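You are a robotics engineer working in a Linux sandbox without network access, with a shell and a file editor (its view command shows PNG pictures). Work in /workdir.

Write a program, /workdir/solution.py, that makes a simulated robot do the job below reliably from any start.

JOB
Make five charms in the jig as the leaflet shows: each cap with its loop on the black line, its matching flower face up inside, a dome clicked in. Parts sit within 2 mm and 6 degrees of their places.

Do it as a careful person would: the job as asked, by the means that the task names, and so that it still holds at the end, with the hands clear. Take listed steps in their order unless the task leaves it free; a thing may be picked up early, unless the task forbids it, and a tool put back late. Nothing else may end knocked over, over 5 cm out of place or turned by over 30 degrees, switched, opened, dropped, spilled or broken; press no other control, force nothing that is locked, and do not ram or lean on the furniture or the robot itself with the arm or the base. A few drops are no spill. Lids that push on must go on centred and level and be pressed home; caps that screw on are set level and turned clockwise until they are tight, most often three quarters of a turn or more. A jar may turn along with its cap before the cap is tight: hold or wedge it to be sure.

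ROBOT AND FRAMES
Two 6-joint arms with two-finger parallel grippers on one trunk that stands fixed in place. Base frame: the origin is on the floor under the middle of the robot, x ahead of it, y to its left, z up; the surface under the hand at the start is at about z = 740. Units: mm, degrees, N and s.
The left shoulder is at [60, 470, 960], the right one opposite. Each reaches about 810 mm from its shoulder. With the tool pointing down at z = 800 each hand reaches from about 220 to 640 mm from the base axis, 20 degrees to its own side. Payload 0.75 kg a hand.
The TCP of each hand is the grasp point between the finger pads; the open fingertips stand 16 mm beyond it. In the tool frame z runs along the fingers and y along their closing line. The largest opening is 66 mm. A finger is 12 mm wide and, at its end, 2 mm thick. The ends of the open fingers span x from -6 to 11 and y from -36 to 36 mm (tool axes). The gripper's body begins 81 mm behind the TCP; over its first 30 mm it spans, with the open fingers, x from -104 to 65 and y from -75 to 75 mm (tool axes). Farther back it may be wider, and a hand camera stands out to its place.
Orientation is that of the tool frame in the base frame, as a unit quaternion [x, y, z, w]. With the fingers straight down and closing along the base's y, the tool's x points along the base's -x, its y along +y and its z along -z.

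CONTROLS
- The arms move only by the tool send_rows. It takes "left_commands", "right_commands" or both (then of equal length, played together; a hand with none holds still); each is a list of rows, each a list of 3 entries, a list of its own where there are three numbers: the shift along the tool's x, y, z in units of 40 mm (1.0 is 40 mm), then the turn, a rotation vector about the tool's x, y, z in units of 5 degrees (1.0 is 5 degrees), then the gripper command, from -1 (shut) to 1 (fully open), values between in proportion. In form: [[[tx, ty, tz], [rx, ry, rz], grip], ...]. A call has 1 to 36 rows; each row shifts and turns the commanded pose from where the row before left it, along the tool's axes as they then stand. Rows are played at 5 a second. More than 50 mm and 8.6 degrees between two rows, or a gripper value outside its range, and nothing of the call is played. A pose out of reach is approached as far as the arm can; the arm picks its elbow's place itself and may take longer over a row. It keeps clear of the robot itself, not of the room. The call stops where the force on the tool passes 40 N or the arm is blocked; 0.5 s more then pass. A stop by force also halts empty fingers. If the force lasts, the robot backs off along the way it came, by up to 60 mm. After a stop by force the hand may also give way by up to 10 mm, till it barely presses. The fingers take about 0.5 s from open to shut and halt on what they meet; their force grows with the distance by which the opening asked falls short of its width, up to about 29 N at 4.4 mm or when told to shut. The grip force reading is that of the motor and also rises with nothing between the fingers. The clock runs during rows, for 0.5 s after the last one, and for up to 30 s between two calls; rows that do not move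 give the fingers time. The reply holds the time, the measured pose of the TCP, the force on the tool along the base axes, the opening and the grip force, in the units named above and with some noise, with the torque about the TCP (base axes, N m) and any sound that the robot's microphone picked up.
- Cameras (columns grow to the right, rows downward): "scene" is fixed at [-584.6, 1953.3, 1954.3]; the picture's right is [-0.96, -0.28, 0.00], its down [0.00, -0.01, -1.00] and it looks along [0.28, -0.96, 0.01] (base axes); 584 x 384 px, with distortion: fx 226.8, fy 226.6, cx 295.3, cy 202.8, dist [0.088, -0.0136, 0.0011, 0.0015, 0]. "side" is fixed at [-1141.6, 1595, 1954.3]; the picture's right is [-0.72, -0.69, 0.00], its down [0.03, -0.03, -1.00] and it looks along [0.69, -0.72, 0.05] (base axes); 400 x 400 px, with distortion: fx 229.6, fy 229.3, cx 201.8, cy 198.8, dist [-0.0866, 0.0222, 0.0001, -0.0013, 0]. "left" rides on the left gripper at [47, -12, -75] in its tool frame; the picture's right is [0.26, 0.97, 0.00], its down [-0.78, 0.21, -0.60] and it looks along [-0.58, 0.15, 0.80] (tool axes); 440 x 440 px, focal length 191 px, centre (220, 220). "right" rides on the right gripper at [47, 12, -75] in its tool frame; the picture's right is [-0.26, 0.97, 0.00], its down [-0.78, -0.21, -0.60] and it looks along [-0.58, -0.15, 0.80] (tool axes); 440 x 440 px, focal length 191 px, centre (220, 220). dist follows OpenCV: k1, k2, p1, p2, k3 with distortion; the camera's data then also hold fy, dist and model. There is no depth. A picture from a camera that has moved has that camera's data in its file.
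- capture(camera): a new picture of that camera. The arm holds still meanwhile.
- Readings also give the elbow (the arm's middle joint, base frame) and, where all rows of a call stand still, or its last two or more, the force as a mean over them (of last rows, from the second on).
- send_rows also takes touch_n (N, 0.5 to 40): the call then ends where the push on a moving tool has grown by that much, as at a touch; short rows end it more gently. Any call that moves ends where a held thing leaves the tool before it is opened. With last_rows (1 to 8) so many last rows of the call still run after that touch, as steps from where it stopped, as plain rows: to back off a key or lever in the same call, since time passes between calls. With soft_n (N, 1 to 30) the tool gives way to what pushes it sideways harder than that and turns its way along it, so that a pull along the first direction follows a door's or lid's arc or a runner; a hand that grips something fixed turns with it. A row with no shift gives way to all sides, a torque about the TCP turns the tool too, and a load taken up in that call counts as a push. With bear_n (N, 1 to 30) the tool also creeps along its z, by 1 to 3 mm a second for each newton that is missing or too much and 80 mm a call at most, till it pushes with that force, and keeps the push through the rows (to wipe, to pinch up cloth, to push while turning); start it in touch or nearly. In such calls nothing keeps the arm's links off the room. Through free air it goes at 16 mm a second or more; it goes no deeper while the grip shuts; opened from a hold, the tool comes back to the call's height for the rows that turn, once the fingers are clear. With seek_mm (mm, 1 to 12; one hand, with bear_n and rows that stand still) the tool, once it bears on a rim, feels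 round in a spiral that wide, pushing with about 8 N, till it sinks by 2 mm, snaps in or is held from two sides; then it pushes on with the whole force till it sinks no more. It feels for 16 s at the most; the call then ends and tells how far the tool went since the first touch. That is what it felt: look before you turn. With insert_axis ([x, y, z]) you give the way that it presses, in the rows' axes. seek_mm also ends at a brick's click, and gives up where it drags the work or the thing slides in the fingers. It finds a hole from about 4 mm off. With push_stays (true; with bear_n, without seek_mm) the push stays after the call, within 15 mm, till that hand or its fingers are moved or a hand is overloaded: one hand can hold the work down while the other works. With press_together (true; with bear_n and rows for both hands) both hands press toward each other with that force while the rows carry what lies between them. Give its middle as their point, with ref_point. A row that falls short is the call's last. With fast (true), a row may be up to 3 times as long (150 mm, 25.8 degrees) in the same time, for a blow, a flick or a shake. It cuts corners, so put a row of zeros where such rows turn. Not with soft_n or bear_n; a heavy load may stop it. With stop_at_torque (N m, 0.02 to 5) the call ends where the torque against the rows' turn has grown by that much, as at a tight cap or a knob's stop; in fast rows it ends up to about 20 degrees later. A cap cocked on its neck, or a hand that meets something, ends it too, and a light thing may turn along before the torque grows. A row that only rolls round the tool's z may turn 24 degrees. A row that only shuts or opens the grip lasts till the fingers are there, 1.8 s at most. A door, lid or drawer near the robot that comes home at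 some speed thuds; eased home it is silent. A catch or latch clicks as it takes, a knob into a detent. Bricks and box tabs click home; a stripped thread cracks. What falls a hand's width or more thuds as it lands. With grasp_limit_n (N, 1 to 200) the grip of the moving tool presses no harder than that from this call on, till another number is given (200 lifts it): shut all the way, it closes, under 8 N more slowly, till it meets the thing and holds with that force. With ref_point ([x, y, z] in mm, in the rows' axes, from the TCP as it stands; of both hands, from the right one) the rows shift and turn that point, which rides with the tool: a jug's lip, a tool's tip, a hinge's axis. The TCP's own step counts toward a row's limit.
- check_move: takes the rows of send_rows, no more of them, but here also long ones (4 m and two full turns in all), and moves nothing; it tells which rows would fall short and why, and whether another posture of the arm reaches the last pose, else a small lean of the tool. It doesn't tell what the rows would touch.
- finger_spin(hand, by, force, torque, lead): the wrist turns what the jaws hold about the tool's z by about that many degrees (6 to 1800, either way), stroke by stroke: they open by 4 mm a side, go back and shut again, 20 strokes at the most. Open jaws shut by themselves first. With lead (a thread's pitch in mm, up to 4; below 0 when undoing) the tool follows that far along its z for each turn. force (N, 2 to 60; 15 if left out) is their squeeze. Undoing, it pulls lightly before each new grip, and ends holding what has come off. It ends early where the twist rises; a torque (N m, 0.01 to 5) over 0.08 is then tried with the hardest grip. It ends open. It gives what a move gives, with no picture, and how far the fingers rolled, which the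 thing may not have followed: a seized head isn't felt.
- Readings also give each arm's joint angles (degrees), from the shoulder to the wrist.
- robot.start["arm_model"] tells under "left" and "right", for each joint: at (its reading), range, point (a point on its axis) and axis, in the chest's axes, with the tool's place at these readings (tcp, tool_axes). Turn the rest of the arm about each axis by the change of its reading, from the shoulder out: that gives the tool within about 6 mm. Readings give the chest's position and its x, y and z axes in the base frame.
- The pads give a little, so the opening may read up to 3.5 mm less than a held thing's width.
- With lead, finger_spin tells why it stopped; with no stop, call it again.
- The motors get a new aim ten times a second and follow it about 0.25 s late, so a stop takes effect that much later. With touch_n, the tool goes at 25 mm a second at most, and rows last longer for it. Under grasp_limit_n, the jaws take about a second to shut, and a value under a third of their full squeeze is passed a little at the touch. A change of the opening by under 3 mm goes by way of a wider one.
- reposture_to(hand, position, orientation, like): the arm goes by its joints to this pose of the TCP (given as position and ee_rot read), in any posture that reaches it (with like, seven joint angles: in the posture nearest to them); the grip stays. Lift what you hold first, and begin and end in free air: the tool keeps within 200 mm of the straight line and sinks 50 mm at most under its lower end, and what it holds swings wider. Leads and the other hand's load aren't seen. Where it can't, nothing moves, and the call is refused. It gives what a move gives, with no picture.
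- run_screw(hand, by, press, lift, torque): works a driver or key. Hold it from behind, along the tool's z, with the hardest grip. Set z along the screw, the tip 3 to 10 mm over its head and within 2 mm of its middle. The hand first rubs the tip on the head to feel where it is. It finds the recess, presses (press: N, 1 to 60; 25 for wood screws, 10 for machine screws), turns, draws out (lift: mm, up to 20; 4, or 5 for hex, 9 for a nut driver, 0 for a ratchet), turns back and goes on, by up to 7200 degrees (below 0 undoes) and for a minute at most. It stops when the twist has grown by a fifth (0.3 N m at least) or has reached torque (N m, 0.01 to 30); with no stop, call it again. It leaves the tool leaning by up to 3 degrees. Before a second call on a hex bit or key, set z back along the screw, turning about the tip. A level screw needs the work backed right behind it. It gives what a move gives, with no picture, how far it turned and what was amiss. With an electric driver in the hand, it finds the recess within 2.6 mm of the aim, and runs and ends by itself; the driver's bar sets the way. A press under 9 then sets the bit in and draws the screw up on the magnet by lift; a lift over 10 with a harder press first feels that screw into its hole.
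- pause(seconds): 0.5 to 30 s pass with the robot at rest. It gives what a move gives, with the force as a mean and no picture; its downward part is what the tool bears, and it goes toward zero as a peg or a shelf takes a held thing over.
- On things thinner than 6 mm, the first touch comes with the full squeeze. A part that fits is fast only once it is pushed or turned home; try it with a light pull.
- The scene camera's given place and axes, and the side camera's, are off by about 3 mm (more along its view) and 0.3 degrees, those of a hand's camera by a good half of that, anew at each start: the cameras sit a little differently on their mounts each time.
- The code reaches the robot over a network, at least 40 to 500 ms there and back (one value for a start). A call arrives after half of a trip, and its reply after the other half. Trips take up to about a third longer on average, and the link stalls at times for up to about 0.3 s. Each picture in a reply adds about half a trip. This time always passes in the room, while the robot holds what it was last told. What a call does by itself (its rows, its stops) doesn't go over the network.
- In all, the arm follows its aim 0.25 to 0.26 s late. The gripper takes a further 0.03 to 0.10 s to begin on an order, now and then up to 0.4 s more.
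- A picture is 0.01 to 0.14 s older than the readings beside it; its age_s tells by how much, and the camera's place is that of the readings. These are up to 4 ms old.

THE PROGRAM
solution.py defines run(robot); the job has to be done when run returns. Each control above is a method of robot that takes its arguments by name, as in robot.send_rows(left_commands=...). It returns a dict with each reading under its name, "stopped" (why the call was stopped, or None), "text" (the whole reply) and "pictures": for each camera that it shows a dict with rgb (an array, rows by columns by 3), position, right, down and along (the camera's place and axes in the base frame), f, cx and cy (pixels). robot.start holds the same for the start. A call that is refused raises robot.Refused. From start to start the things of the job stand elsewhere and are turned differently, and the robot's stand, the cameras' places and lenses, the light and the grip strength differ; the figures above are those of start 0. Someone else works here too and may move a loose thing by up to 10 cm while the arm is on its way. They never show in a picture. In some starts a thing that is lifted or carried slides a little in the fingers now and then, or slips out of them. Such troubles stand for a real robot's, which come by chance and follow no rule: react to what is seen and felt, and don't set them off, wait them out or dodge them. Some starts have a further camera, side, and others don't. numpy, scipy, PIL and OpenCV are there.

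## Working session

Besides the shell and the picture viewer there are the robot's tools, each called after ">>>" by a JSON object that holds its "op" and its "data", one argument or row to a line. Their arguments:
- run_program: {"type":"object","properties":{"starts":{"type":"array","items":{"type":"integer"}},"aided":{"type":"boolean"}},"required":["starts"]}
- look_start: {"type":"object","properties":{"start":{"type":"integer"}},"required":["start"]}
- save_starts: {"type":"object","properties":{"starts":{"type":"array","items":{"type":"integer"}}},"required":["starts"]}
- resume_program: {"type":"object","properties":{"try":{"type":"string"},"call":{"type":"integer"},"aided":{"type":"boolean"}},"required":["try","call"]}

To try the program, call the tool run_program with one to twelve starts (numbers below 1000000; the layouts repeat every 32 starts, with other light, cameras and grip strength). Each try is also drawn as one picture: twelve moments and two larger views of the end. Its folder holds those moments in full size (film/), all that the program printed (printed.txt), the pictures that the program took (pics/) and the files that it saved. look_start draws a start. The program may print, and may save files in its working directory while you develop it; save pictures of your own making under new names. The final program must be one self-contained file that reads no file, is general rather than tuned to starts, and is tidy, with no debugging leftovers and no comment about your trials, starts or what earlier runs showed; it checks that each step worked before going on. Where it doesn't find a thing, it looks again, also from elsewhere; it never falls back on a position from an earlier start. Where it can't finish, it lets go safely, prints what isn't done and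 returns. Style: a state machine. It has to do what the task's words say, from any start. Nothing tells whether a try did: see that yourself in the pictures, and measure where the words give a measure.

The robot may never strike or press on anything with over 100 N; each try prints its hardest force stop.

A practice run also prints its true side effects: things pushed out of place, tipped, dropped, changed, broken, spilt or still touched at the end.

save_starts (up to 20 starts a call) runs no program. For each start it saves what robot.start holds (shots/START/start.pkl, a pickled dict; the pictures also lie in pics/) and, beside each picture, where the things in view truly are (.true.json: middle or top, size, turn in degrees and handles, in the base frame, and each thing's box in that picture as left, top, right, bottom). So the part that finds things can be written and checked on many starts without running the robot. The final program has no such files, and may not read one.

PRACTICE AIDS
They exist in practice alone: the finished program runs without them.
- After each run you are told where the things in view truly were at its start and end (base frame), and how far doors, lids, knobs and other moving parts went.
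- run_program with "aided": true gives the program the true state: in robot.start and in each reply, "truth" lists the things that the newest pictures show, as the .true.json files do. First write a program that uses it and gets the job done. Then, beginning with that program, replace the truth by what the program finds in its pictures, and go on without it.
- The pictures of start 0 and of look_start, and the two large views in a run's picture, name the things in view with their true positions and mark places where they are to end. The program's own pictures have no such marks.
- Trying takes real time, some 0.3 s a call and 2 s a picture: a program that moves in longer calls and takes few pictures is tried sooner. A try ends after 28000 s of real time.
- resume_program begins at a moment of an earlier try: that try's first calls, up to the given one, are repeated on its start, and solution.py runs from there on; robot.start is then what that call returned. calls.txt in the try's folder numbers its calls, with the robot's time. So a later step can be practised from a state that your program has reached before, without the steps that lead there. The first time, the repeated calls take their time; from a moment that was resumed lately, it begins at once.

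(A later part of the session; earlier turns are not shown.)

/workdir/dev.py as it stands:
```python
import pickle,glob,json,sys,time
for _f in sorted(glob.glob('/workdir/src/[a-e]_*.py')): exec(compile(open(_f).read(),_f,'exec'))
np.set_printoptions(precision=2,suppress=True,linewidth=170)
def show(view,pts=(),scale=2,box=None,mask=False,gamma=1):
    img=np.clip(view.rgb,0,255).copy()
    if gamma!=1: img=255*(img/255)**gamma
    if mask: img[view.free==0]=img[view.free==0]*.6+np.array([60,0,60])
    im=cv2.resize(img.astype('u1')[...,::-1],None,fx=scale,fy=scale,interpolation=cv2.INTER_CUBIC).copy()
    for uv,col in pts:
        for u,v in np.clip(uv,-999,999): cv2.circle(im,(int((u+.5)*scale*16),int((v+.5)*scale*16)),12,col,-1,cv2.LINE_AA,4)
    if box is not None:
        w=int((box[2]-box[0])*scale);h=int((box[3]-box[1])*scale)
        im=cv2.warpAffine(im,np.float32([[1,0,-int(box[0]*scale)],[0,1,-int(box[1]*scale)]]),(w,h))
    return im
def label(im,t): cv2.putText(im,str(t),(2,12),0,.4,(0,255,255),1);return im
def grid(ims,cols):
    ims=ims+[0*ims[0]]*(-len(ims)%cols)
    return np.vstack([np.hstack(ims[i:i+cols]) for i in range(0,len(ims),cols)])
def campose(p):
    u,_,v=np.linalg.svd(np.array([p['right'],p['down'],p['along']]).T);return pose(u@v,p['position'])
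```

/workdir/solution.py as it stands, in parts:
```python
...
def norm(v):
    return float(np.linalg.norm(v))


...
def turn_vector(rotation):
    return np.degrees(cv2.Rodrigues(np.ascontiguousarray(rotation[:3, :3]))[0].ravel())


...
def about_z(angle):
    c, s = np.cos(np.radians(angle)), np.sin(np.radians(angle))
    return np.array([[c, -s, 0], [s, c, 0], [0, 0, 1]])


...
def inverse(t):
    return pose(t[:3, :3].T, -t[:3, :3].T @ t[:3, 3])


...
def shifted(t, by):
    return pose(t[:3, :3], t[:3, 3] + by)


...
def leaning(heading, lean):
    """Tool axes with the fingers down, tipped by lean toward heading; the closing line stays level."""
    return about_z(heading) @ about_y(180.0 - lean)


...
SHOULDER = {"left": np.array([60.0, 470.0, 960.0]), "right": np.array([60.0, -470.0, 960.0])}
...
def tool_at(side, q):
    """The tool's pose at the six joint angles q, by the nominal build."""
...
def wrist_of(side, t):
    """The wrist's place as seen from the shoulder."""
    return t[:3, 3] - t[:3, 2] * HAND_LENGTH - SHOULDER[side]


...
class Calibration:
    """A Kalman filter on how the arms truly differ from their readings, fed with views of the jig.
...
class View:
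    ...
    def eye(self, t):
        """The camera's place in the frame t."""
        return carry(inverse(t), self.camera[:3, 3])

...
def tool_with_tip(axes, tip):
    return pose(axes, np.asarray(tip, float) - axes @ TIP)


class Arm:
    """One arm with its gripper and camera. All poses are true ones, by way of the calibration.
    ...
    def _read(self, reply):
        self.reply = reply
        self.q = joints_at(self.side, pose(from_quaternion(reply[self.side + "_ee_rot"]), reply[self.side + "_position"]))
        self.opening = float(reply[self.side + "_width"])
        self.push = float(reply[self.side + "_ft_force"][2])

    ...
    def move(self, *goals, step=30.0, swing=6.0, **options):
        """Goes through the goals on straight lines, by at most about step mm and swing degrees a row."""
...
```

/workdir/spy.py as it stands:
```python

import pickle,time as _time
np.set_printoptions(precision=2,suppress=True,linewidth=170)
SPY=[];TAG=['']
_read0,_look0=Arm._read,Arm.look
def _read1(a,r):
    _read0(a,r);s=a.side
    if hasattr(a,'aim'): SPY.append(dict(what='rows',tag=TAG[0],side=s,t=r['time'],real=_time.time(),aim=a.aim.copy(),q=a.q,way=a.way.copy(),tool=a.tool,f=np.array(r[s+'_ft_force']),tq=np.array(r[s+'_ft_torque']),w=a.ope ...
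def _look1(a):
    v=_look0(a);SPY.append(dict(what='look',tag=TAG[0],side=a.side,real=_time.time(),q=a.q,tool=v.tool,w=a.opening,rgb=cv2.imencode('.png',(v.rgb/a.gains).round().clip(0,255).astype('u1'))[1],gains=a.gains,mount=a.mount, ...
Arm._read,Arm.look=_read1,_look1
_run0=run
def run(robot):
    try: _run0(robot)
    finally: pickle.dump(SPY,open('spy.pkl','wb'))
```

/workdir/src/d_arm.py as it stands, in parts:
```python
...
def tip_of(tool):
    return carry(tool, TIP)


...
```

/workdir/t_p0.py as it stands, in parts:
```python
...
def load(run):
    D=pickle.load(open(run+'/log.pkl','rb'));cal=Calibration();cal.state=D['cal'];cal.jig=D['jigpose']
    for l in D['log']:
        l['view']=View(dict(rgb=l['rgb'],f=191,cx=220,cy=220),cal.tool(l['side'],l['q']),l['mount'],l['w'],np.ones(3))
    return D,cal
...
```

>>> {"op": "run_program", "data": {
  "starts": [38]
}}

```text
start 38: the program crashed; ended at 108 s after 93 calls; force stops 1, the hardest at 45 N; side effects: none; picture: runs/012_start38/film.png
truly, at the start (base frame, mm): charm jig middle [399.0, 1.0, 759.0], turned 178.0 degrees; red charm cap middle [538.0, 182.0, 760.0], turned -55.0 degrees; red flower disc middle [580.0, -85.0, 758.0], turned 90.0 degrees; yellow charm cap middle [468.0, 164.0, 760.0], turned -110.0 degrees; yellow flower disc middle [580.0, 95.0, 758.0], turned 160.0 degrees; blue charm cap middle [537.0, 248.0, 760.0], turned -140.0 degrees; blue flower disc middle [580.0, -145.0, 758.0], turned -130.0 degrees; green charm cap middle [468.0, 290.0, 760.0], turned -75.0 degrees; green flower disc middle [580.0, -25.0, 758.0], turned -60.0 degrees; purple charm cap middle [467.0, 230.0, 760.0], turned -30.0 degrees; purple flower disc middle [580.0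, 35.0, 758.0], turned 10.0 degrees; glass dome middle [465.0, -215.0, 761.0], turned 90.0 degrees; charms project board middle [540.0, -25.0, 748.0], turned -90.0 degrees; teal t-shirt middle [560.0, -528.0, 776.0], its own corners (two of the hem, then the upper outer ends) [[555.0, -449.0, 745.0], [563.0, -521.0, 745.0], [461.0, -577.0, 745.0], [636.0, -473.0, 745.0]], the middle of its top edge [536.0, -612.0, 749.0], 20% lying open; shirt basket middle [550.0, -524.0, 765.0], turned -180.0 degrees
truly, at the end (base frame, mm): charm jig middle [399.0, 1.0, 759.0], turned 178.0 degrees; red charm cap middle [538.0, 182.0, 760.0], turned -55.0 degrees; red flower disc middle [580.0, -85.0, 758.0], turned 90.0 degrees; yellow charm cap middle [468.0, 164.0, 760.0], turned -110.0 degrees; yellow flower disc middle [580.0, 95.0, 758.0], turned 160.0 degrees; blue charm cap middle [537.0, 248.0, 760.0], turned -140.0 degrees; blue flower disc middle [580.0, -145.0, 758.0], turned -130.0 degrees; green charm cap middle [468.0, 290.0, 760.0], turned -75.0 degrees; green flower disc middle [580.0, -25.0, 758.0], turned -60.0 degrees; purple charm cap middle [467.0, 230.0, 760.0], turned -30.0 degrees; purple flower disc middle [580.0, 35.0, 758.0], turned 10.0 degrees; glass dome middle [465.0, -215.0, 761.0], turned 90.0 degrees; charms project board middle [540.0, -25.0, 748.0], turned -90.0 degrees; teal t-shirt middle [560.0, -528.0, 776.0], its own corners (two of the hem, then the upper outer ends) [[555.0, -449.0, 745.0], [563.0, -521.0, 745.0], [461.0, -577.0, 745.0], [636.0, -473.0, 745.0]], the middle of its top edge [536.0, -612.0, 749.0], 20% lying open; shirt basket middle [550.0, -524.0, 765.0], turned -180.0 degrees
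left 575 True [-0.2  -0.04  0.25] [-0.16  0.08  0.06] [-0.54  0.74  0.03]
left 575 True [-0.2  -0.24  0.29] [-0.2  -0.44  0.39] [ 0.22 -0.08  0.59]
left 586 False [ 0.98 -0.46  2.78] [ 1.31 -0.47  2.68] [ 0.15  0.55 -3.43]
left 586 False [-1.22 -0.63 -0.86] [-1.32 -0.63 -0.96] [-1.   -0.2  -1.06]
left 593 False [ 0.99 -2.32  6.5 ] [ 1.09 -2.52  6.8 ] [ 1.35 -2.84  3.12]
left 593 False [-1.    0.73 -0.14] [-0.8   0.83  0.06] [ 0.72 -0.14  0.79]
left 597 False [ 1.32 -1.   -0.58] [ 1.22 -1.   -0.58] [ 0.98 -0.12  5.1 ]
left 597 False [ 1.46 -0.79  3.29] [ 1.58 -0.93  3.7 ] [ 2.86 -2.08  9.53]
Traceback (most recent call last):
  File "solution.py", line 825, in run
    try: _run0(robot)
         ~~~~~^^^^^^^
  File "solution.py", line 806, in run
    T=tool_with_tip(leaning(-m*40,lean),p);TAG[0]='go';a.grip=0;a.move(up(T,80),T);a.move(up(T,-28),step=6);base=a.aim.copy()
                                                                                   ~~~~~~^^^^^^^^^^^^^^^^^^
  File "solution.py", line 707, in move
    said = self.play(aims + aims[-1:], **options)
  File "solution.py", line 663, in play
    raise Setback(f"the {self.side} arm was {self.reply['stopped']}")
<run_path>.Setback: the left arm was stopped in row 8 (left hand): the force on the tool passed its limit at 45 N (the readings are from after the stop); the commanded pose is now the measured one
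```

```bash
cd /workdir; cat > t_s.py <<'E'
exec(open('dev.py').read())
S=pickle.load(open(sys.argv[1]+'/spy.pkl','rb'));a,b=int(sys.argv[2]),int(sys.argv[3]);last=S[0]['real']
for i,l in enumerate(S):
    if a<=i<b and l['what']=='rows': print(i,l['tag'][:10],l['side'][0],l['t'],'%.1f'%(l['real']-last),'q',l['q'],'lag',l['aim']-l['q'],'F',l['f'],l['w'],l['text'][:150].replace('\n',' '))
    elif a<=i<b: print(i,'look','%.1f'%(l['real']-last))
    last=l['real']
E
python3 t_s.py runs/012_start38 0 100
```

```text
0 reach 575 l 3.4 0.0 q [35.02 53.34 43.37  0.45 55.47  0.08] lag [-0.32 -0.97  1.95 -0.3  -1.42 -0.33] F [-14.1   8.2   0.2] 65.9 
1 reach 575 l 5.2 1.7 q [34.95 54.09 46.85  0.45 51.29 -0.25] lag [-0.26 -0.57  1.53 -0.66 -1.03 -0.03] F [ 3.8 -2.1  2.5] 65.9 
2 reach 575 l 6.1 2.0 q [34.93 54.03 46.06  0.34 52.56 -0.29] lag [-0.24 -0.51  0.53 -0.7  -0.65  0.02] F [-11.9   6.7  -0.5] 65.9 
3 reach 575 l 7.1 1.3 q [34.93 53.94 46.68  0.29 51.54 -0.2 ] lag [-0.23 -0.42  0.62 -0.65 -0.15 -0.07] F [ 5.9 -4.   1.2] 65.9 
4 reach 575 l 8.1 1.3 q [34.92 54.04 46.46  0.36 52.13 -0.34] lag [-0.23 -0.52  0.84 -0.72 -0.39  0.07] F [-0.4  0.4  0.5] 65.9 
5 drift l 9.2 1.4 q [34.96 53.97 46.66  0.16 51.93 -0.22] lag [-0.27 -0.45  0.64 -0.52 -0.18 -0.06] F [-0.6 -0.1  0.7] 65.9 
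6 drift l 10.4 1.7 q [34.95 54.11 46.26  0.11 52.55 -0.07] lag [-0.25 -0.59  1.03 -0.48 -0.8  -0.2 ] F [-4.3  1.3  0.1] 0.0 
7 reach 575 l 11.5 2.1 q [34.87 53.16 44.94  0.37 55.29 -0.43] lag [-0.18 -2.16  0.69 -0.57 -1.08  0.15] F [ 0.8 -0.4 -4. ] 40.0 
8 reach 575 l 12.9 1.6 q [35.01 53.46 48.22  0.21 50.47  0.03] lag [ 0.29 -0.01  0.39 -0.41 -0.42  0.21] F [0.  0.  2.3] 40.0 
9 reach 575 l 13.8 1.2 q [35.13 53.36 48.63 -0.17 49.74  0.28] lag [ 0.17  0.09 -0.41 -0.25  0.32 -0.04] F [-3.7  4.6  0. ] 40.0 
10 reach 575 l 14.8 1.1 q [35.12 53.38 48.61 -0.08 49.86  0.11] lag [ 0.18  0.07 -0.62 -0.62  0.15  0.13] F [-5.1  3.1  0.1] 40.0 
11 reach 575 l 15.8 1.1 q [35.07 53.41 48.3  -0.25 50.31  0.03] lag [ 0.23  0.03 -0.35 -0.76  0.19  0.21] F [-1.3  1.8  0.8] 40.0 
12 reach 575 l 16.7 1.9 q [35.11 53.49 48.14 -0.37 50.53  0.12] lag [ 0.19 -0.04 -0.37 -0.64  0.15  0.12] F [-9.6  6.1 -0.9] 40.0 
13 reach 575 l 17.7 1.3 q [35.09 53.5  47.68 -0.26 50.84  0.05] lag [ 0.2  -0.05 -0.1  -0.75 -0.16  0.19] F [-13.2   9.1   0.3] 40.0 
14 drift l 18.9 1.4 q [35.11 53.53 47.61 -0.27 50.89  0.08] lag [ 0.19 -0.08 -0.02 -0.74 -0.2   0.17] F [-11.6   8.1   0.4] 40.0 
15 drift l 19.8 1.0 q [35.14 53.63 47.37 -0.56 51.11  0.23] lag [ 0.16 -0.18  0.22 -0.45 -0.42  0.01] F [-12.4   9.5   0.3] 0.0 
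16 reach 586 l 21.0 1.3 q [35.15 56.55 37.18  0.25 58.65 -0.05] lag [-0.46 -0.37  0.51 -0.27 -0.62 -0.23] F [-14.9   9.7  -0.5] 40.0 
17 reach 586 l 22.5 2.7 q [34.92 57.63 39.32  0.5  54.91 -0.41] lag [-0.23 -0.53  1.82 -0.79 -1.21  0.14] F [ 0.2 -1.   3.5] 40.0 
18 reach 586 l 23.5 1.0 q [34.95 57.81 39.65 -0.3  54.5  -0.2 ] lag [-0.26 -0.71  1.25 -0.04 -0.81 -0.07] F [ 6.6 -4.3  1.7] 40.0 
19 reach 586 l 24.4 1.1 q [34.93 57.85 39.51  0.37 55.4  -0.28] lag [-0.24 -0.75  0.06 -0.25 -0.47  0.01] F [-7.1  3.8 -0.4] 40.0 
20 reach 586 l 25.4 1.3 q [34.92 57.7  38.19  0.37 56.1  -0.25] lag [-0.23 -0.6   1.09 -0.37 -1.17 -0.03] F [-15.3   9.3  -0.5] 40.0 
21 reach 586 l 26.4 1.2 q [34.93 58.05 39.4   0.38 54.93 -0.33] lag [-0.24 -0.95  0.8  -0.38 -0.31  0.05] F [ 9.1 -7.3  0.1] 40.0 
22 reach 586 l 27.3 2.0 q [34.94 57.85 38.66  0.42 55.98 -0.32] lag [-0.25 -0.75  0.47 -0.53 -0.57  0.05] F [-11.3   7.2  -1.1] 40.0 
23 reach 586 l 28.3 0.9 q [34.92 57.89 38.57  0.26 55.83 -0.44] lag [-0.22 -0.79  1.4  -0.54 -0.96  0.17] F [-0.9 -0.3  0.4] 40.0 
24 drift l 29.5 1.2 q [34.91 57.87 38.66  0.23 55.65 -0.43] lag [-0.22 -0.77  1.31 -0.5  -0.78  0.16] F [ 3.7 -2.8  1.5] 40.0 
25 drift l 30.4 1.2 q [34.87 57.86 39.78  0.32 54.78 -0.48] lag [-0.18 -0.76  0.19 -0.6   0.09  0.2 ] F [ 9.4 -7.6 -0.2] 0.0 
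26 reach 586 l 31.6 1.4 q [35.05 56.51 38.3   0.17 57.85 -0.24] lag [ 0.25 -1.71 -0.32 -0.48 -0.1   0.48] F [ 0.6  0.4 -4. ] 40.0 
27 reach 586 l 33.1 2.7 q [35.05 57.69 39.41  0.22 54.56 -0.22] lag [ 0.24 -0.74  1.91 -0.53 -0.99  0.46] F [ 3.8 -2.2  2.2] 40.0 
28 reach 586 l 34.1 1.1 q [35.1  57.77 39.42 -0.27 56.21 -0.11] lag [ 0.2  -0.82  1.9  -0.39 -1.34  0.35] F [-7.   6.2  1. ] 40.0 
29 reach 586 l 35.1 1.1 q [35.11 57.93 39.66 -0.22 55.31  0.  ] lag [ 0.18 -0.98  1.66 -0.44 -0.85  0.24] F [ 1.9 -1.8  0.7] 40.0 
30 reach 586 l 36.0 1.2 q [35.12 57.98 37.31 -0.18 56.86 -0.08] lag [ 0.18 -1.03  1.99 -0.64 -1.66  0.32] F [-14.3   9.8   0.4] 40.0 
31 reach 586 l 37.0 1.1 q [35.11 58.03 38.1  -0.74 55.95 -0.01] lag [ 0.19 -1.08  1.56 -0.29 -0.82  0.25] F [ 8.3 -5.2  0.8] 40.0 
32 reach 586 l 38.0 1.8 q [35.09 58.11 38.59 -0.06 55.79 -0.12] lag [ 0.21 -1.16  1.57 -0.45 -0.66  0.36] F [ 8.3 -5.   0.4] 40.0 
33 reach 586 l 38.9 1.1 q [35.13 58.11 38.65 -0.1  56.11 -0.03] lag [ 0.17 -1.16  1.51 -0.52 -0.69  0.27] F [ 2.7 -0.8 -0.7] 40.0 
34 drift l 40.1 1.4 q [35.13 58.08 38.72 -0.1  56.06 -0.02] lag [ 0.16 -1.13  1.44 -0.52 -0.64  0.26] F [ 1.4 -1.4  0.2] 40.0 
35 drift l 41.0 1.0 q [35.11 58.11 38.68 -0.18 56.09 -0.17] lag [ 0.19 -1.16  1.48 -0.44 -0.67  0.41] F [-0.1  2.4  0.5] 0.0 
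36 reach 593 l 42.2 1.4 q [34.87 60.1  29.96  0.46 61.79 -0.29] lag [-0.17 -0.96  1.54 -0.58 -1.    0.53] F [-15.2   9.8  -0.3] 40.0 
37 reach 593 l 44.0 3.0 q [34.99 60.61 34.65  0.24 57.    0.02] lag [ 0.3  -1.01  1.32 -0.58 -0.81  0.22] F [ 8.8 -6.3  1.3] 40.0 
38 reach 593 l 44.9 1.2 q [35.21 61.05 32.3  -0.32 58.3   0.23] lag [ 0.09 -1.45  2.18 -0.21 -1.21  0.01] F [ 6.4 -4.   0.3] 40.0 
39 reach 593 l 45.9 1.2 q [35.23 60.99 32.65 -0.48 58.44  0.37] lag [ 0.07 -1.39  1.42 -0.42 -0.85 -0.13] F [-6.8  4.7 -0.2] 40.0 
40 reach 593 l 46.9 1.2 q [35.22 60.98 32.67 -0.52 58.55  0.23] lag [ 0.08 -1.38  1.69 -0.68 -0.96  0.01] F [ 0.4  1.8 -0.3] 40.0 
41 reach 593 l 47.8 1.3 q [35.2  60.97 32.68 -0.94 59.19  0.26] lag [ 0.1  -1.37  1.93 -0.49 -1.6  -0.02] F [-8.1  6.2 -1.3] 40.0 
42 reach 593 l 48.8 1.7 q [35.21 61.09 32.95 -0.95 58.79  0.27] lag [ 0.09 -1.49  1.72  0.07 -1.07 -0.03] F [11.  -7.5  0.7] 40.0 
43 reach 593 l 49.7 1.1 q [35.21 60.89 32.07 -0.37 58.95  0.28] lag [ 0.09 -1.3   1.36 -0.34 -1.24 -0.04] F [-11.7   7.9  -0.9] 40.0 
44 drift l 50.9 1.2 q [35.22 60.99 31.83 -0.38 59.1   0.29] lag [ 0.08 -1.39  1.61 -0.34 -1.39 -0.05] F [-10.9   7.4  -0.9] 40.0 
45 drift l 51.8 1.0 q [35.26 60.94 32.69 -0.48 58.07  0.37] lag [ 0.04 -1.35  0.75 -0.23 -0.36 -0.13] F [12.6 -8.1 -0.3] 0.0 
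46 reach 593 l 53.0 1.3 q [35.08 59.48 32.43  0.05 60.64  0.06] lag [-0.39 -1.54 -0.54 -0.21 -0.09 -0.34] F [ 0.4 -2.2 -3.5] 40.0 
47 reach 593 l 54.7 2.4 q [35.03 60.1  34.62  0.09 57.58  0.11] lag [-0.34 -0.49  1.43 -0.25 -1.34 -0.38] F [-6.5  4.2  1.5] 40.0 
48 reach 593 l 55.6 1.2 q [35.03 60.21 34.49  0.11 57.21  0.07] lag [-0.34 -0.6   1.77 -0.56 -1.46 -0.34] F [-5.2  2.3  2.1] 40.0 
49 reach 593 l 56.6 1.4 q [35.04 60.19 34.98 -0.25 57.61  0.04] lag [-0.35 -0.59  1.28 -0.39 -0.89 -0.32] F [-7.3  5.   0.7] 40.0 
50 reach 593 l 57.6 1.2 q [35.05 60.35 33.94 -0.35 57.38  0.09] lag [-0.35 -0.74  1.38 -0.28 -1.25 -0.36] F [-15.   11.3   1.1] 40.0 
51 reach 593 l 58.5 1.0 q [35.03 60.46 33.78 -0.09 57.38 -0.01] lag [-0.34 -0.85  1.92 -0.27 -1.25 -0.26] F [-2.7  2.1  1.4] 40.0 
52 reach 593 l 59.5 1.9 q [35.05 60.64 34.64 -0.07 57.33  0.1 ] lag [-0.36 -1.03  1.23 -0.29 -0.45 -0.38] F [ 7.7 -6.4  0.2] 40.0 
53 reach 593 l 60.5 1.1 q [35.   60.5  33.9   0.   58.19 -0.12] lag [-0.31 -0.89  0.64 -0.54 -0.79 -0.16] F [-7.4  4.8 -0.9] 40.0 
54 drift l 61.6 1.2 q [34.98 60.55 33.77  0.01 58.27 -0.14] lag [-0.29 -0.94  0.76 -0.55 -0.87 -0.13] F [-7.   4.4 -1.1] 40.0 
55 drift l 62.6 1.1 q [34.98 60.63 33.62 -0.01 57.85 -0.17] lag [-0.29 -1.02  0.91 -0.53 -0.45 -0.11] F [ 9.9 -6.6  0.7] 0.0 
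56 reach 597 l 63.7 1.8 q [34.92 60.26 27.52  0.15 63.18 -0.23] lag [-0.22 -0.95  1.66 -0.53 -1.3   0.47] F [-12.8   8.8  -1.7] 40.0 
57 reach 597 l 65.7 2.9 q [35.11 62.48 30.57  0.12 59.36  0.08] lag [ 0.18 -0.79  1.53 -0.5  -1.43  0.16] F [-15.5  11.6   0.5] 40.0 
58 reach 597 l 66.7 1.2 q [35.15 62.52 30.49 -0.35 58.8   0.1 ] lag [ 0.15 -0.84  0.63 -0.48 -0.88  0.14] F [-6.5  5.5 -0.8] 40.0 
59 reach 597 l 67.6 1.1 q [35.15 62.52 30.48 -0.35 58.82  0.1 ] lag [ 0.15 -0.84  0.25 -0.64 -0.27  0.14] F [-1.   1.1 -0.4] 40.0 
60 reach 597 l 68.6 1.0 q [35.13 62.46 29.41 -0.38 60.2   0.09] lag [ 0.17 -0.78  1.15 -0.77 -1.18  0.15] F [-12.7   9.9   0.4] 40.0 
61 reach 597 l 69.6 1.2 q [35.14 62.61 29.35 -0.49 59.76  0.09] lag [ 0.16 -0.93  2.18 -0.66 -1.4   0.15] F [ 2.9 -2.9  2.1] 40.0 
62 reach 597 l 70.5 2.0 q [35.16 62.74 30.33 -0.64 59.06  0.2 ] lag [ 0.14 -1.06  1.35 -0.5  -0.71  0.04] F [ 8.2 -4.9  0.5] 40.0 
63 reach 597 l 71.5 1.2 q [35.19 62.54 30.27 -0.68 58.84  0.21] lag [ 0.11 -0.85  0.31 -0.46  0.    0.03] F [11.1 -6.7  0.1] 40.0 
64 drift l 72.6 1.1 q [35.19 62.49 30.37 -0.69 58.79  0.21] lag [ 0.1  -0.81  0.22 -0.46  0.05  0.03] F [ 9.6 -7.5 -0.1] 40.0 
65 drift l 73.6 1.2 q [35.19 62.53 29.09 -0.85 60.33  0.28] lag [ 0.1  -0.85  1.49 -0.3  -1.48 -0.04] F [-13.1   9.7   0.7] 0.0 
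66 reach 597 l 74.8 1.4 q [34.97 61.6  28.49  0.26 62.43 -0.21] lag [-0.28 -2.32  0.91 -0.44 -0.8  -0.06] F [ 0.3 -1.4 -3.9] 40.0 
67 reach 597 l 76.3 2.4 q [34.89 62.57 29.56  0.   59.87 -0.27] lag [-0.19 -1.03  2.56 -0.43 -2.03  0.51] F [-6.9  5.1  2.9] 40.0 
68 reach 597 l 77.3 1.1 q [34.86 62.8  29.42  0.35 59.67 -0.28] lag [-0.17 -1.26  2.43 -0.26 -1.82  0.52] F [-14.4  10.3  -0.4] 40.0 
69 reach 597 l 78.2 1.3 q [34.85 63.17 28.89  0.51 60.38 -0.19] lag [-0.15 -1.63  2.96 -0.29 -1.36  0.43] F [ 6.4 -3.9  1.9] 40.0 
70 reach 597 l 79.2 1.1 q [34.83 62.82 27.7   0.73 60.62 -0.21] lag [-0.14 -1.29  1.96 -0.51 -1.37  0.45] F [-12.5   7.7  -0.2] 40.0 
71 reach 597 l 80.2 1.1 q [34.83 63.29 28.49  0.7  60.13 -0.14] lag [-0.14 -1.75  2.3  -0.5  -1.37  0.38] F [10.6 -7.6 -0.1] 40.0 
72 reach 597 l 81.1 1.8 q [34.82 63.41 28.56  0.63 60.93 -0.06] lag [-0.12 -1.88  2.22 -0.43 -1.42  0.3 ] F [ 0.3  0.1 -0.7] 40.0 
73 reach 597 l 82.1 1.0 q [34.82 63.22 28.05  0.59 60.77 -0.  ] lag [-0.13 -1.68  1.28 -0.39 -1.26  0.24] F [-5.8  2.9 -2. ] 40.0 
74 drift l 83.2 1.3 q [34.8  63.03 28.39  0.69 60.48 -0.05] lag [-0.11 -1.5   0.94 -0.49 -0.97  0.29] F [-3.4  2.9 -2.6] 40.0 
75 drift l 84.2 1.2 q [34.84 63.3  26.86  0.6  61.36  0.24] lag [-0.14 -1.77  2.47 -0.41 -1.86 -0.  ] F [-9.3  6.4 -2.7] 0.0 
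76 go l 88.2 4.5 q [ 48.11  28.13 107.94  -0.29  42.34   8.08] lag [0.13 0.58 0.49 0.02 0.   0.1 ] F [ 0.8 -0.2  2.6] 0.0 
77 go l 90.3 3.3 q [ 47.99  31.68 107.96   0.12  39.28   7.77] lag [-0.39  1.14 -0.24 -0.39 -0.71 -0.12] F [-10.   10.9  17.1] 0.0 
78 stiff l 91.3 1.3 q [ 47.93  31.8  107.76   0.29  39.56   7.72] lag [-0.31  1.98  0.27  0.34 -1.36 -0.23] F [-9.5 12.1 28.4] 0.0 
79 stiff l 92.2 1.4 q [ 48.16  31.76 107.82  -0.35  39.51   7.72] lag [-0.23  1.59  0.54 -0.86 -0.42 -0.  ] F [-5.   5.6 20. ] 0.0 
80 stiff l 93.2 1.2 q [ 48.15  31.77 107.8   -0.35  39.52   7.71] lag [-0.71  1.88  0.36 -0.   -1.67 -0.26] F [-10.5   9.2  24.5] 0.0 
81 stiff l 94.2 2.2 q [ 48.16  31.76 107.82  -0.36  39.51   8.05] lag [-0.85  1.47  0.7  -0.35 -0.96  0.56] F [-5.7  3.  20. ] 0.0 
82 stiff l 95.1 1.4 q [ 48.16  31.78 107.78  -0.36  39.52   8.05] lag [-0.09  1.82  0.57 -0.35 -1.63  0.54] F [-7.1  7.9 25.5] 0.0 
83 stiff l 96.1 1.2 q [ 47.82  31.77 107.79   0.69  39.56   8.03] lag [-0.19  1.34  0.63 -0.4  -0.75  0.45] F [-4.3  3.9 15.4] 0.0 
84 stiff l 97.0 1.2 q [ 47.99  31.8  107.73   0.13  39.64   8.13] lag [-0.84  1.64  0.55 -1.27 -0.79  0.22] F [-7.9  1.8 21.1] 0.0 
85 stiff l 98.0 1.2 q [ 48.    31.81 107.72   0.13  39.65   8.03] lag [-0.3   1.42  0.88 -0.37 -1.06  0.12] F [-4.3  3.4 19.1] 0.0 
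86 stiff l 99.0 1.3 q [ 47.85  31.83 107.71   0.53  39.64   8.04] lag [-0.59  1.85  0.76 -0.22 -1.68  0.21] F [-5.9  4.8 26.5] 0.0 
87 stiff l 99.9 1.9 q [ 47.82  31.76 107.79   0.69  39.57   7.77] lag [-0.52  1.33  0.82 -0.23 -0.24 -0.19] F [-2.9  2.  13. ] 0.0 
88 stiff l 100.9 1.2 q [ 47.84  31.84 107.65   0.61  39.78   7.64] lag [-0.46  1.19  0.79 -0.44 -0.54 -0.43] F [-5.3  2.8 12.9] 0.0 
89 stiff l 101.8 1.1 q [ 47.78  31.81 107.74   0.69  39.57   7.48] lag [-0.46  1.72  0.83 -0.03 -1.69  0.13] F [-5.5  5.  27.3] 0.0 
90 go l 103.6 2.3 q [ 47.86  18.89 105.21  -0.27  54.98   7.88] lag [ 0.32 -0.74 -0.46 -0.15  0.3   0.25] F [ 1.6 -0.3 -4.1] 0.0 
91 go l 106.1 3.3 q [ 41.31  13.15 139.73  -0.97  11.26   2.59] lag [-0.23  0.59  0.67 -1.15 -0.36  0.71] F [-0.4 -1.2  2.5] 0.0 
92 go l 108.3 3.5 q [ 41.32  17.5  139.93   0.21   6.42   0.85] lag [ 0.35  2.48 -0.48 -4.23 -1.28  4.35] F [-1.6  1.5 -1. ] 0.0 stops so far: 1, the hardest at 45 N stopped in row 8 (left hand): the force on the tool passed its limit at 45 N (the readings are from after the sto
```

```bash
cd /workdir && cat > t_k.py <<'E'
exec(open('dev.py').read())
def jac(side,q):
    T=tool_at(side,q);J=np.zeros((6,6))
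    for i in range(6):
        U=tool_at(side,q+.01*np.eye(6)[i]);J[:3,i]=(U[:3,3]-T[:3,3])/1000/np.radians(.01);J[3:,i]=turn_vector(U@inverse(T))/.01
    return J
if __name__=='__main__':
    L=pickle.load(open('runs/012_start38/spy.pkl','rb'))[76:91]
    X=np.array([l['aim']-l['q'] for l in L]);Y=np.array([jac('left',l['q']).T@np.r_[l['f'],l['tq']] for l in L])
    for i in range(6):
        p=np.polyfit(np.radians(X[:,i]),Y[:,i],1);print(i,p,np.degrees(np.std((Y[:,i]-np.polyval(p,np.radians(X[:,i])))/p[0])))
    print(np.c_[X,Y])
E
python3 t_k.py
cat > exp.py <<'E'

def up(t,z): return shifted(t,(0,0,z))
def run(robot):
    cal=Calibration();a=Arm(robot,'left',cal);s='left';m=1
    def raw(rows,**o): a._read(robot.send_rows(left_commands=rows,**o))
    Z=[0,0,0]
    for reach in (586,560,480):
        h=-m*35;lean=24
        for d in np.arange(400,800,.5):
            T=tool_with_tip(leaning(h,lean),np.r_[SHOULDER[s][:2]+d*about_z(h)[:2,0],840])
            if norm(wrist_of(s,T))>reach: break
        TAG[0]='go';a.grip=33;a.move(up(T,25),step=30);a.move(T,step=8)
        TAG[0]='A grip1'
        for k in range(6): raw([[Z,Z,.3*(k%2==0)]])
        TAG[0]='B grip5'
        for k in range(4): raw([[Z,Z,.3*(k%2==0)]]*5)
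        TAG[0]='C tiny'
        for k in range(6): raw([[[0,.0005*(-1)**k,0],Z,0]])
        TAG[0]='D zero'
        for k in range(4): raw([[Z,Z,0]])
        TAG[0]='E tiny+4'
        for k in range(4): raw([[[0,.0005*(-1)**k,0],Z,0]]+[[Z,Z,0]]*4)
E
cat src/[a-e]_*.py exp.py spy.py > solution.py
```

```text
0 [-78.43  -0.17] 0.23416324253220905
1 [-231.31   -0.26] 0.23185963861131076
2 [-147.11    0.95] 0.3043740439223441
3 [-29.75  -0.05] 0.30793593973495936
4 [-70.7    0.41] 0.4919707080985956
5 [-11.96   0.02] 0.43076748952990324
[[ 0.13  0.58  0.49  0.02  0.    0.1  -0.14 -1.1  -0.76 -0.09 -0.07 -0.05]
 [-0.39  1.14 -0.24 -0.39 -0.71 -0.12 -0.01 -3.94  2.94  0.03  2.88  0.07]
 [-0.31  1.98  0.27  0.34 -1.36 -0.23 -0.31 -8.3   1.05 -0.27  3.07 -0.11]
 [-0.23  1.59  0.54 -0.86 -0.42 -0.   -0.17 -6.63 -0.78  0.14  1.4   0.16]
 [-0.71  1.88  0.36 -0.   -1.67 -0.26  0.7  -7.03  1.18  0.19  2.78 -0.03]
 [-0.85  1.47  0.7  -0.35 -0.96  0.56  1.09 -6.81 -1.28  0.14  1.22 -0.18]
 [-0.09  1.82  0.57 -0.35 -1.63  0.54  0.09 -7.82 -0.12 -0.08  2.42 -0.09]
 [-0.19  1.34  0.63 -0.4  -0.75  0.45  0.31 -5.05 -0.54  0.    1.14 -0.07]
 [-0.84  1.64  0.55 -1.27 -0.79  0.22  1.77 -7.04 -1.15  0.8   1.45  0.13]
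 [-0.3   1.42  0.88 -0.37 -1.06  0.12  0.29 -6.58 -1.39  0.16  1.1   0.09]
 [-0.59  1.85  0.76 -0.22 -1.68  0.21  0.49 -8.81 -1.6   0.13  1.85 -0.01]
 [-0.52  1.33  0.82 -0.23 -0.24 -0.19  0.22 -4.66 -1.19  0.17  0.56  0.11]
 [-0.46  1.19  0.79 -0.44 -0.54 -0.43  0.65 -4.14 -0.18  0.47  1.05  0.19]
 [-0.46  1.72  0.83 -0.03 -1.69  0.13  0.36 -9.1  -1.75  0.06  1.88 -0.06]
 [ 0.32 -0.74 -0.46 -0.15  0.3   0.25 -0.32  1.48  0.51 -0.15 -0.29 -0.08]]
```

>>> {"op": "run_program", "data": {
  "starts": [38]
}}

```text
start 38: the program ran to its end; ended at 90 s after 78 calls; force stops 0; side effects: none; picture: runs/013_start38/film.png
truly, at the start (base frame, mm): charm jig middle [399.0, 1.0, 759.0], turned 178.0 degrees; red charm cap middle [538.0, 182.0, 760.0], turned -55.0 degrees; red flower disc middle [580.0, -85.0, 758.0], turned 90.0 degrees; yellow charm cap middle [468.0, 164.0, 760.0], turned -110.0 degrees; yellow flower disc middle [580.0, 95.0, 758.0], turned 160.0 degrees; blue charm cap middle [537.0, 248.0, 760.0], turned -140.0 degrees; blue flower disc middle [580.0, -145.0, 758.0], turned -130.0 degrees; green charm cap middle [468.0, 290.0, 760.0], turned -75.0 degrees; green flower disc middle [580.0, -25.0, 758.0], turned -60.0 degrees; purple charm cap middle [467.0, 230.0, 760.0], turned -30.0 degrees; purple flower disc middle [580.0, 35.0, 758.0], turned 10.0 degrees; glass dome middle [465.0, -215.0, 761.0], turned 90.0 degrees; charms project board middle [540.0, -25.0, 748.0], turned -90.0 degrees; teal t-shirt middle [560.0, -528.0, 776.0], its own corners (two of the hem, then the upper outer ends) [[555.0, -449.0, 745.0], [563.0, -521.0, 745.0], [461.0, -577.0, 745.0], [636.0, -473.0, 745.0]], the middle of its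 top edge [536.0, -612.0, 749.0], 20% lying open; shirt basket middle [550.0, -524.0, 765.0], turned -180.0 degrees
truly, at the end (base frame, mm): charm jig middle [399.0, 1.0, 759.0], turned 178.0 degrees; red charm cap middle [538.0, 182.0, 760.0], turned -55.0 degrees; red flower disc middle [580.0, -85.0, 758.0], turned 90.0 degrees; yellow charm cap middle [468.0, 164.0, 760.0], turned -110.0 degrees; yellow flower disc middle [580.0, 95.0, 758.0], turned 160.0 degrees; blue charm cap middle [537.0, 248.0, 760.0], turned -140.0 degrees; blue flower disc middle [580.0, -145.0, 758.0], turned -130.0 degrees; green charm cap middle [468.0, 290.0, 760.0], turned -75.0 degrees; green flower disc middle [580.0, -25.0, 758.0], turned -60.0 degrees; purple charm cap middle [467.0, 230.0, 760.0], turned -30.0 degrees; purple flower disc middle [580.0, 35.0, 758.0], turned 10.0 degrees; glass dome middle [465.0, -339.0, 761.0], turned 90.0 degrees; charms project board middle [540.0, -25.0, 748.0], turned -90.0 degrees; charm leaflet middle [809.0, -44.0, 873.0], turned -85.0 degrees; teal t-shirt middle [560.0, -528.0, 776.0], its own corners (two of the hem, then the upper outer ends) [[555.0, -449.0, 745.0], [563.0, -521.0, 745.0], [461.0, -577.0, 745.0], [636.0, -473.0, 745.0]], the middle of its top edge [536.0, -612.0, 749.0], 20% lying open; shirt basket middle [550.0, -524.0, 765.0], turned -180.0 degrees
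```

```bash
cd /workdir && cat > t_k2.py <<'E'
exec(open('t_k.py').read().split("\nif __"+"name__")[0])
S=pickle.load(open(sys.argv[1]+'/spy.pkl','rb'))
for i,l in enumerate(S):
    if l['what']=='rows': print(i,l['tag'][:8].ljust(8),'lag',l['aim']-l['q'],'tau',jac(l['side'],l['q']).T@np.r_[l['f'],l['tq']],'tip',tip_of(l['tool'])-tip_of(tool_at(l['side'],l['aim'])))
E
python3 t_k2.py runs/013_start38
```

```text
0 go       lag [-0.48 -1.75  3.53  0.06 -2.47 -0.61] tau [0.89 1.03 2.52 0.25 2.48 0.07] tip [-1.89 -5.3  -0.31]
1 go       lag [-0.34 -2.67  2.71 -0.56 -1.79 -0.16] tau [-0.26 -0.83 -2.9   0.08 -2.72  0.14] tip [ -3.88  -4.34 -15.58]
2 A grip1  lag [-0.32 -2.61  2.51 -0.41 -1.58 -0.19] tau [ 0.65  0.13 -2.42  0.3  -2.73  0.13] tip [ -3.44  -3.82 -15.87]
3 A grip1  lag [-0.32 -2.79  2.93 -0.31 -1.85 -0.1 ] tau [ 0.12 -1.12 -3.5   0.15 -3.26  0.1 ] tip [ -2.93  -3.69 -15.68]
4 A grip1  lag [-0.27 -2.3   1.73 -0.48 -0.74  0.04] tau [ 0.   -0.61 -3.03  0.01 -2.96  0.04] tip [ -2.86  -3.68 -16.26]
5 A grip1  lag [-0.28 -2.09  1.63 -0.52 -1.35  0.12] tau [-0.11  3.    2.42 -0.02  1.08  0.06] tip [ -4.67  -2.71 -15.28]
6 A grip1  lag [-0.25 -2.2   1.94 -0.71 -1.23  0.24] tau [ 0.17 -0.56 -2.34  0.08 -2.23  0.07] tip [ -3.73  -3.79 -14.47]
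7 A grip1  lag [-0.24 -2.21  1.76 -0.27 -0.93  0.11] tau [ 0.17 -0.93 -3.4   0.03 -3.17 -0.07] tip [ -2.54  -2.62 -15.36]
8 B grip5  lag [-0.2  -2.12  1.6  -0.51 -0.8   0.11] tau [ 0.47 -0.73 -3.27  0.01 -3.13 -0.1 ] tip [ -2.76  -2.98 -15.06]
9 B grip5  lag [-0.22 -2.1   2.21 -0.45 -1.67  0.07] tau [ 0.47  0.97  0.1   0.15 -0.37  0.1 ] tip [ -3.21  -2.73 -12.07]
10 B grip5  lag [-0.22 -2.09  1.78 -0.54 -1.49  0.18] tau [0.98 1.99 2.   0.24 1.14 0.04] tip [ -4.27  -2.31 -14.58]
11 B grip5  lag [-0.18 -2.06  1.79 -0.68 -1.11  0.19] tau [ 0.49  0.55 -0.9   0.12 -1.21  0.04] tip [ -3.1   -3.1  -13.66]
12 C tiny   lag [-0.17 -2.06  1.83 -0.68 -1.15  0.2 ] tau [ 0.75  0.86 -0.4   0.23 -0.81  0.09] tip [ -3.    -3.   -13.46]
13 C tiny   lag [-0.17 -2.05  1.85 -0.68 -1.18  0.2 ] tau [ 0.26  0.21 -0.88  0.09 -1.    0.09] tip [ -3.    -3.   -13.26]
14 C tiny   lag [-0.17 -1.92  1.63 -0.65 -0.99  0.19] tau [ 0.44  0.61 -0.63  0.13 -0.93  0.04] tip [ -2.87  -2.91 -12.86]
15 C tiny   lag [-0.16 -1.94  1.7  -0.65 -1.03  0.2 ] tau [ 0.44  0.47 -0.85  0.12 -1.13  0.06] tip [ -2.77  -2.91 -12.76]
16 C tiny   lag [-0.15 -1.97  1.78 -0.65 -1.09  0.2 ] tau [ 0.27  0.79 -0.5   0.1  -0.91  0.07] tip [ -2.67  -2.91 -12.56]
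17 C tiny   lag [-0.15 -1.94  1.76 -0.66 -1.1   0.21] tau [-0.35  0.62 -0.62 -0.07 -0.93  0.09] tip [ -2.67  -2.81 -12.36]
18 D zero   lag [-0.16 -1.97  1.87 -0.65 -1.17  0.19] tau [-0.31 -0.03 -1.04 -0.04 -1.07  0.06] tip [ -2.67  -3.01 -12.16]
19 D zero   lag [-0.17 -1.87  1.67 -0.61 -0.98  0.18] tau [ 0.08  0.97 -0.26  0.01 -0.73  0.06] tip [ -2.54  -3.02 -11.95]
20 D zero   lag [-0.17 -1.86  1.69 -0.61 -1.01  0.18] tau [ 0.15  0.54 -0.58  0.04 -0.85  0.01] tip [ -2.54  -3.02 -11.75]
21 D zero   lag [-0.15 -1.86  1.72 -0.61 -1.03  0.19] tau [ 0.16  0.7  -0.6   0.08 -0.97  0.08] tip [ -2.44  -2.92 -11.65]
22 E tiny+4 lag [-0.14 -1.9   1.81 -0.62 -1.08  0.21] tau [ 0.37  0.44 -0.61  0.12 -0.86  0.05] tip [ -2.24  -2.82 -11.55]
23 E tiny+4 lag [-0.1  -1.84  1.71 -0.72 -0.91  0.28] tau [ 0.   -0.35 -1.94  0.03 -1.87  0.06] tip [ -1.92  -2.96 -11.24]
24 E tiny+4 lag [-0.09 -1.84  1.75 -0.73 -0.95  0.3 ] tau [-0.05 -0.71 -1.93 -0.01 -1.71  0.06] tip [ -1.82  -2.86 -11.04]
25 E tiny+4 lag [-0.08 -1.79  1.76 -0.73 -1.    0.31] tau [ 0.52 -0.18 -1.56  0.18 -1.56  0.08] tip [ -1.82  -2.76 -10.54]
26 go       lag [ 0.21 -2.18  1.74 -0.52 -1.02  0.37] tau [-0.25 -0.87 -3.55 -0.1  -2.9  -0.1 ] tip [  1.02   0.19 -14.23]
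27 go       lag [ 0.18 -0.42  2.04 -0.48 -1.36  0.4 ] tau [ 0.2  -1.68 -1.16 -0.03 -0.32 -0.05] tip [ 3.76 -1.88  6.65]
28 A grip1  lag [ 0.16 -0.52  1.82 -0.2  -1.11  0.24] tau [-0.58 -1.89 -1.68 -0.15 -0.69 -0.05] tip [ 3.78 -1.22  4.45]
29 A grip1  lag [ 0.2  -0.5   1.68 -0.64 -0.99  0.37] tau [-0.14 -1.5  -1.45 -0.15 -0.68 -0.07] tip [ 3.12 -1.81  3.95]
30 A grip1  lag [ 0.14 -0.52  1.66 -0.23 -1.05  0.25] tau [-0.6  -1.47 -0.91 -0.18 -0.22 -0.08] tip [ 3.15 -1.11  3.44]
31 A grip1  lag [ 0.15 -0.54  1.29 -0.19 -0.55  0.23] tau [ 0.28 -1.59 -1.71 -0.   -0.84 -0.07] tip [ 3.18 -0.92  1.55]
32 A grip1  lag [ 0.18 -0.55  1.29 -0.66 -1.03  0.32] tau [ 0.39 -0.34  0.92  0.05  0.88 -0.04] tip [ 1.21 -0.84  0.82]
33 A grip1  lag [ 0.1  -0.61  1.32 -0.32 -0.58  0.13] tau [-0.07 -1.36 -1.8  -0.03 -0.99 -0.05] tip [ 2.54 -1.65  0.94]
34 B grip5  lag [ 0.12 -0.6   1.17 -0.3  -1.08  0.22] tau [-0.61  0.9   3.12 -0.25  2.29 -0.07] tip [ 0.8   0.07 -0.59]
35 B grip5  lag [ 0.13 -0.59  0.97 -0.46 -0.59  0.19] tau [-0.17 -0.35 -0.04 -0.14  0.06 -0.1 ] tip [ 1.15 -0.71 -1.17]
36 B grip5  lag [ 0.12 -0.65  1.16 -0.44 -1.09  0.17] tau [ 0.42  0.3   1.83  0.02  1.47 -0.04] tip [ 0.37 -0.26 -1.19]
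37 B grip5  lag [ 0.11 -0.72  1.33 -0.33 -1.21  0.23] tau [ 0.33  0.04  1.61  0.05  1.37 -0.08] tip [ 0.67 -0.12 -1.19]
38 C tiny   lag [ 0.11 -0.72  1.33 -0.33 -1.21  0.23] tau [-0.18  0.36  1.57 -0.05  1.21 -0.03] tip [ 0.67 -0.12 -1.19]
39 C tiny   lag [ 0.11 -0.76  1.4  -0.33 -1.25  0.22] tau [-0.22  0.39  1.76 -0.07  1.36 -0.04] tip [ 0.77 -0.22 -1.19]
40 C tiny   lag [ 0.1  -0.77  1.43 -0.33 -1.27  0.21] tau [-0.17  1.02  2.17 -0.06  1.5  -0.05] tip [ 0.77 -0.32 -1.09]
41 C tiny   lag [ 0.1  -0.77  1.43 -0.33 -1.27  0.21] tau [-0.1   0.62  1.71 -0.04  1.24 -0.05] tip [ 0.77 -0.32 -1.09]
42 C tiny   lag [ 0.04 -0.73  1.34 -0.12 -1.14  0.06] tau [-0.37  1.16  1.79 -0.1   1.13 -0.05] tip [ 0.81 -0.4  -1.09]
43 C tiny   lag [ 0.06 -0.81  1.52 -0.17 -1.35  0.09] tau [ 0.02 -0.21  1.02 -0.    0.95 -0.03] tip [ 0.78 -0.39 -1.09]
44 D zero   lag [ 0.05 -0.82  1.55 -0.17 -1.37  0.08] tau [-0.03  0.18  1.27 -0.04  1.02 -0.07] tip [ 0.78 -0.49 -1.09]
45 D zero   lag [ 0.04 -0.84  1.57 -0.16 -1.38  0.07] tau [-0.09  0.02  1.17 -0.02  1.01 -0.04] tip [ 0.78 -0.59 -1.09]
46 D zero   lag [ 0.04 -0.85  1.57 -0.16 -1.37  0.07] tau [-0.63  0.41  1.43 -0.17  1.08 -0.06] tip [ 0.78 -0.59 -1.19]
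47 D zero   lag [ 0.03 -0.86  1.6  -0.16 -1.38  0.06] tau [ 0.19 -0.05  1.03  0.02  0.91 -0.08] tip [ 0.78 -0.69 -1.19]
48 E tiny+4 lag [ 0.01 -0.86  1.62 -0.15 -1.4   0.04] tau [-0.54  0.27  1.21 -0.14  0.95 -0.04] tip [ 0.68 -0.89 -1.09]
49 E tiny+4 lag [ 0.01 -0.86  1.62 -0.15 -1.4   0.04] tau [-0.08  0.01  0.97 -0.01  0.83 -0.03] tip [ 0.68 -0.89 -1.09]
50 E tiny+4 lag [ 0.   -0.89  1.64 -0.14 -1.4   0.03] tau [ 0.12  0.19  1.1   0.05  0.9  -0.04] tip [ 0.68 -0.99 -1.19]
51 E tiny+4 lag [-0.01 -0.9   1.67 -0.14 -1.42  0.02] tau [-0.37 -0.04  0.83 -0.09  0.73 -0.04] tip [ 0.68 -1.09 -1.19]
52 go       lag [-0.35 -1.28  0.83 -0.46 -0.75 -0.02] tau [ 0.76 -0.09 -2.69  0.21 -1.68  0.04] tip [-2.51 -3.77 -8.35]
53 go       lag [-0.08  0.45  0.6  -0.96 -0.76  1.19] tau [ 0.05 -1.4  -1.31 -0.03 -0.42 -0.06] tip [-0.13 -3.51  6.89]
54 A grip1  lag [-0.12  0.24  0.54 -0.8  -0.66  1.01] tau [ 0.12 -0.96  0.35 -0.    0.42 -0.04] tip [-0.46 -3.27  4.68]
55 A grip1  lag [-0.08  0.23  0.22 -0.88 -0.05  1.03] tau [ 0.03 -1.44 -1.66 -0.11 -0.64 -0.08] tip [-0.2  -3.22  3.5 ]
56 A grip1  lag [-0.09  0.2   0.24 -0.88 -0.42  1.1 ] tau [ 0.2  -0.58  0.79  0.01  0.61 -0.04] tip [-1.29 -2.56  2.78]
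57 A grip1  lag [-0.11  0.21  0.17 -0.72 -0.14  0.85] tau [ 0.08 -1.13 -0.7  -0.06 -0.1  -0.08] tip [-0.73 -2.78  2.89]
58 A grip1  lag [-0.08  0.2   0.17 -0.35 -0.19  0.53] tau [-0.07 -0.77 -0.39 -0.07 -0.08 -0.06] tip [-0.2  -1.72  2.69]
59 A grip1  lag [-0.11  0.23  0.11 -0.47 -0.25  0.32] tau [ 0.01 -0.68 -0.09 -0.1   0.08 -0.07] tip [-0.95 -1.95  2.58]
60 B grip5  lag [-0.06  0.2   0.07 -1.    0.05  0.76] tau [ 0.22 -1.39 -1.26  0.09 -0.43  0.05] tip [-0.74 -2.95  2.49]
61 B grip5  lag [-0.1   0.15  0.15 -0.66 -0.16  0.46] tau [ 0.24 -0.71 -0.6   0.11 -0.23  0.03] tip [-0.86 -2.38  2.08]
62 B grip5  lag [-0.04  0.18 -0.01 -0.3  -0.1   0.16] tau [-0.26 -0.23  0.03 -0.09  0.02 -0.05] tip [-0.64 -0.92  1.58]
63 B grip5  lag [-0.06  0.16  0.02 -0.47 -0.07  0.26] tau [ 0.34 -0.76 -0.63  0.1  -0.16  0.04] tip [-0.75 -1.45  1.58]
64 C tiny   lag [-0.06  0.16 -0.02 -0.47 -0.03  0.25] tau [ 0.   -0.61 -0.42  0.07 -0.07  0.09] tip [-0.85 -1.45  1.38]
65 C tiny   lag [-0.05  0.16 -0.04 -0.48 -0.01  0.27] tau [ 0.04 -0.8  -0.68  0.06 -0.2   0.06] tip [-0.85 -1.35  1.28]
66 C tiny   lag [-0.05  0.16 -0.04 -0.48 -0.01  0.27] tau [ 0.67 -0.43 -0.2   0.15  0.05  0.03] tip [-0.85 -1.35  1.28]
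67 C tiny   lag [-0.04  0.16 -0.06 -0.48  0.01  0.28] tau [ 0.54 -1.01 -0.75  0.12 -0.16  0.03] tip [-0.85 -1.25  1.18]
68 C tiny   lag [-0.04  0.15 -0.06 -0.48  0.02  0.28] tau [ 0.19 -0.46 -0.39  0.09 -0.12  0.05] tip [-0.85 -1.25  1.08]
69 C tiny   lag [-0.03  0.12  0.04 -0.49 -0.05  0.3 ] tau [0.26 0.23 0.24 0.11 0.11 0.07] tip [-0.55 -1.35  1.28]
70 D zero   lag [-0.03  0.12  0.04 -0.49 -0.05  0.3 ] tau [-0.1  -0.93 -0.82  0.02 -0.29  0.06] tip [-0.55 -1.35  1.28]
71 D zero   lag [-0.01  0.07  0.13 -0.56 -0.2   0.37] tau [0.11 0.   0.23 0.04 0.12 0.03] tip [-0.58 -1.24  1.18]
72 D zero   lag [-0.01  0.06  0.12 -0.56 -0.18  0.37] tau [ 0.68 -0.05 -0.32  0.18 -0.18  0.03] tip [-0.58 -1.24  1.08]
73 D zero   lag [-0.01  0.06  0.12 -0.56 -0.18  0.37] tau [ 0.19 -0.68 -0.34  0.09 -0.04  0.06] tip [-0.58 -1.24  1.08]
74 E tiny+4 lag [-0.    0.08  0.07 -0.56 -0.15  0.38] tau [ 0.28 -0.4  -0.22  0.09 -0.02  0.06] tip [-0.68 -1.14  0.98]
75 E tiny+4 lag [ 0.01  0.08  0.05 -0.57 -0.13  0.39] tau [-0.32  0.05  0.16 -0.07  0.09  0.02] tip [-0.68 -1.04  0.88]
76 E tiny+4 lag [ 0.01  0.07  0.05 -0.57 -0.11  0.39] tau [ 0.44 -0.53 -0.45  0.16 -0.14  0.06] tip [-0.68 -1.04  0.78]
77 E tiny+4 lag [ 0.    0.08 -0.03 -0.57 -0.04  0.39] tau [-0.03  0.28  0.14  0.03  0.03  0.04] tip [-0.88 -0.94  0.48]
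```

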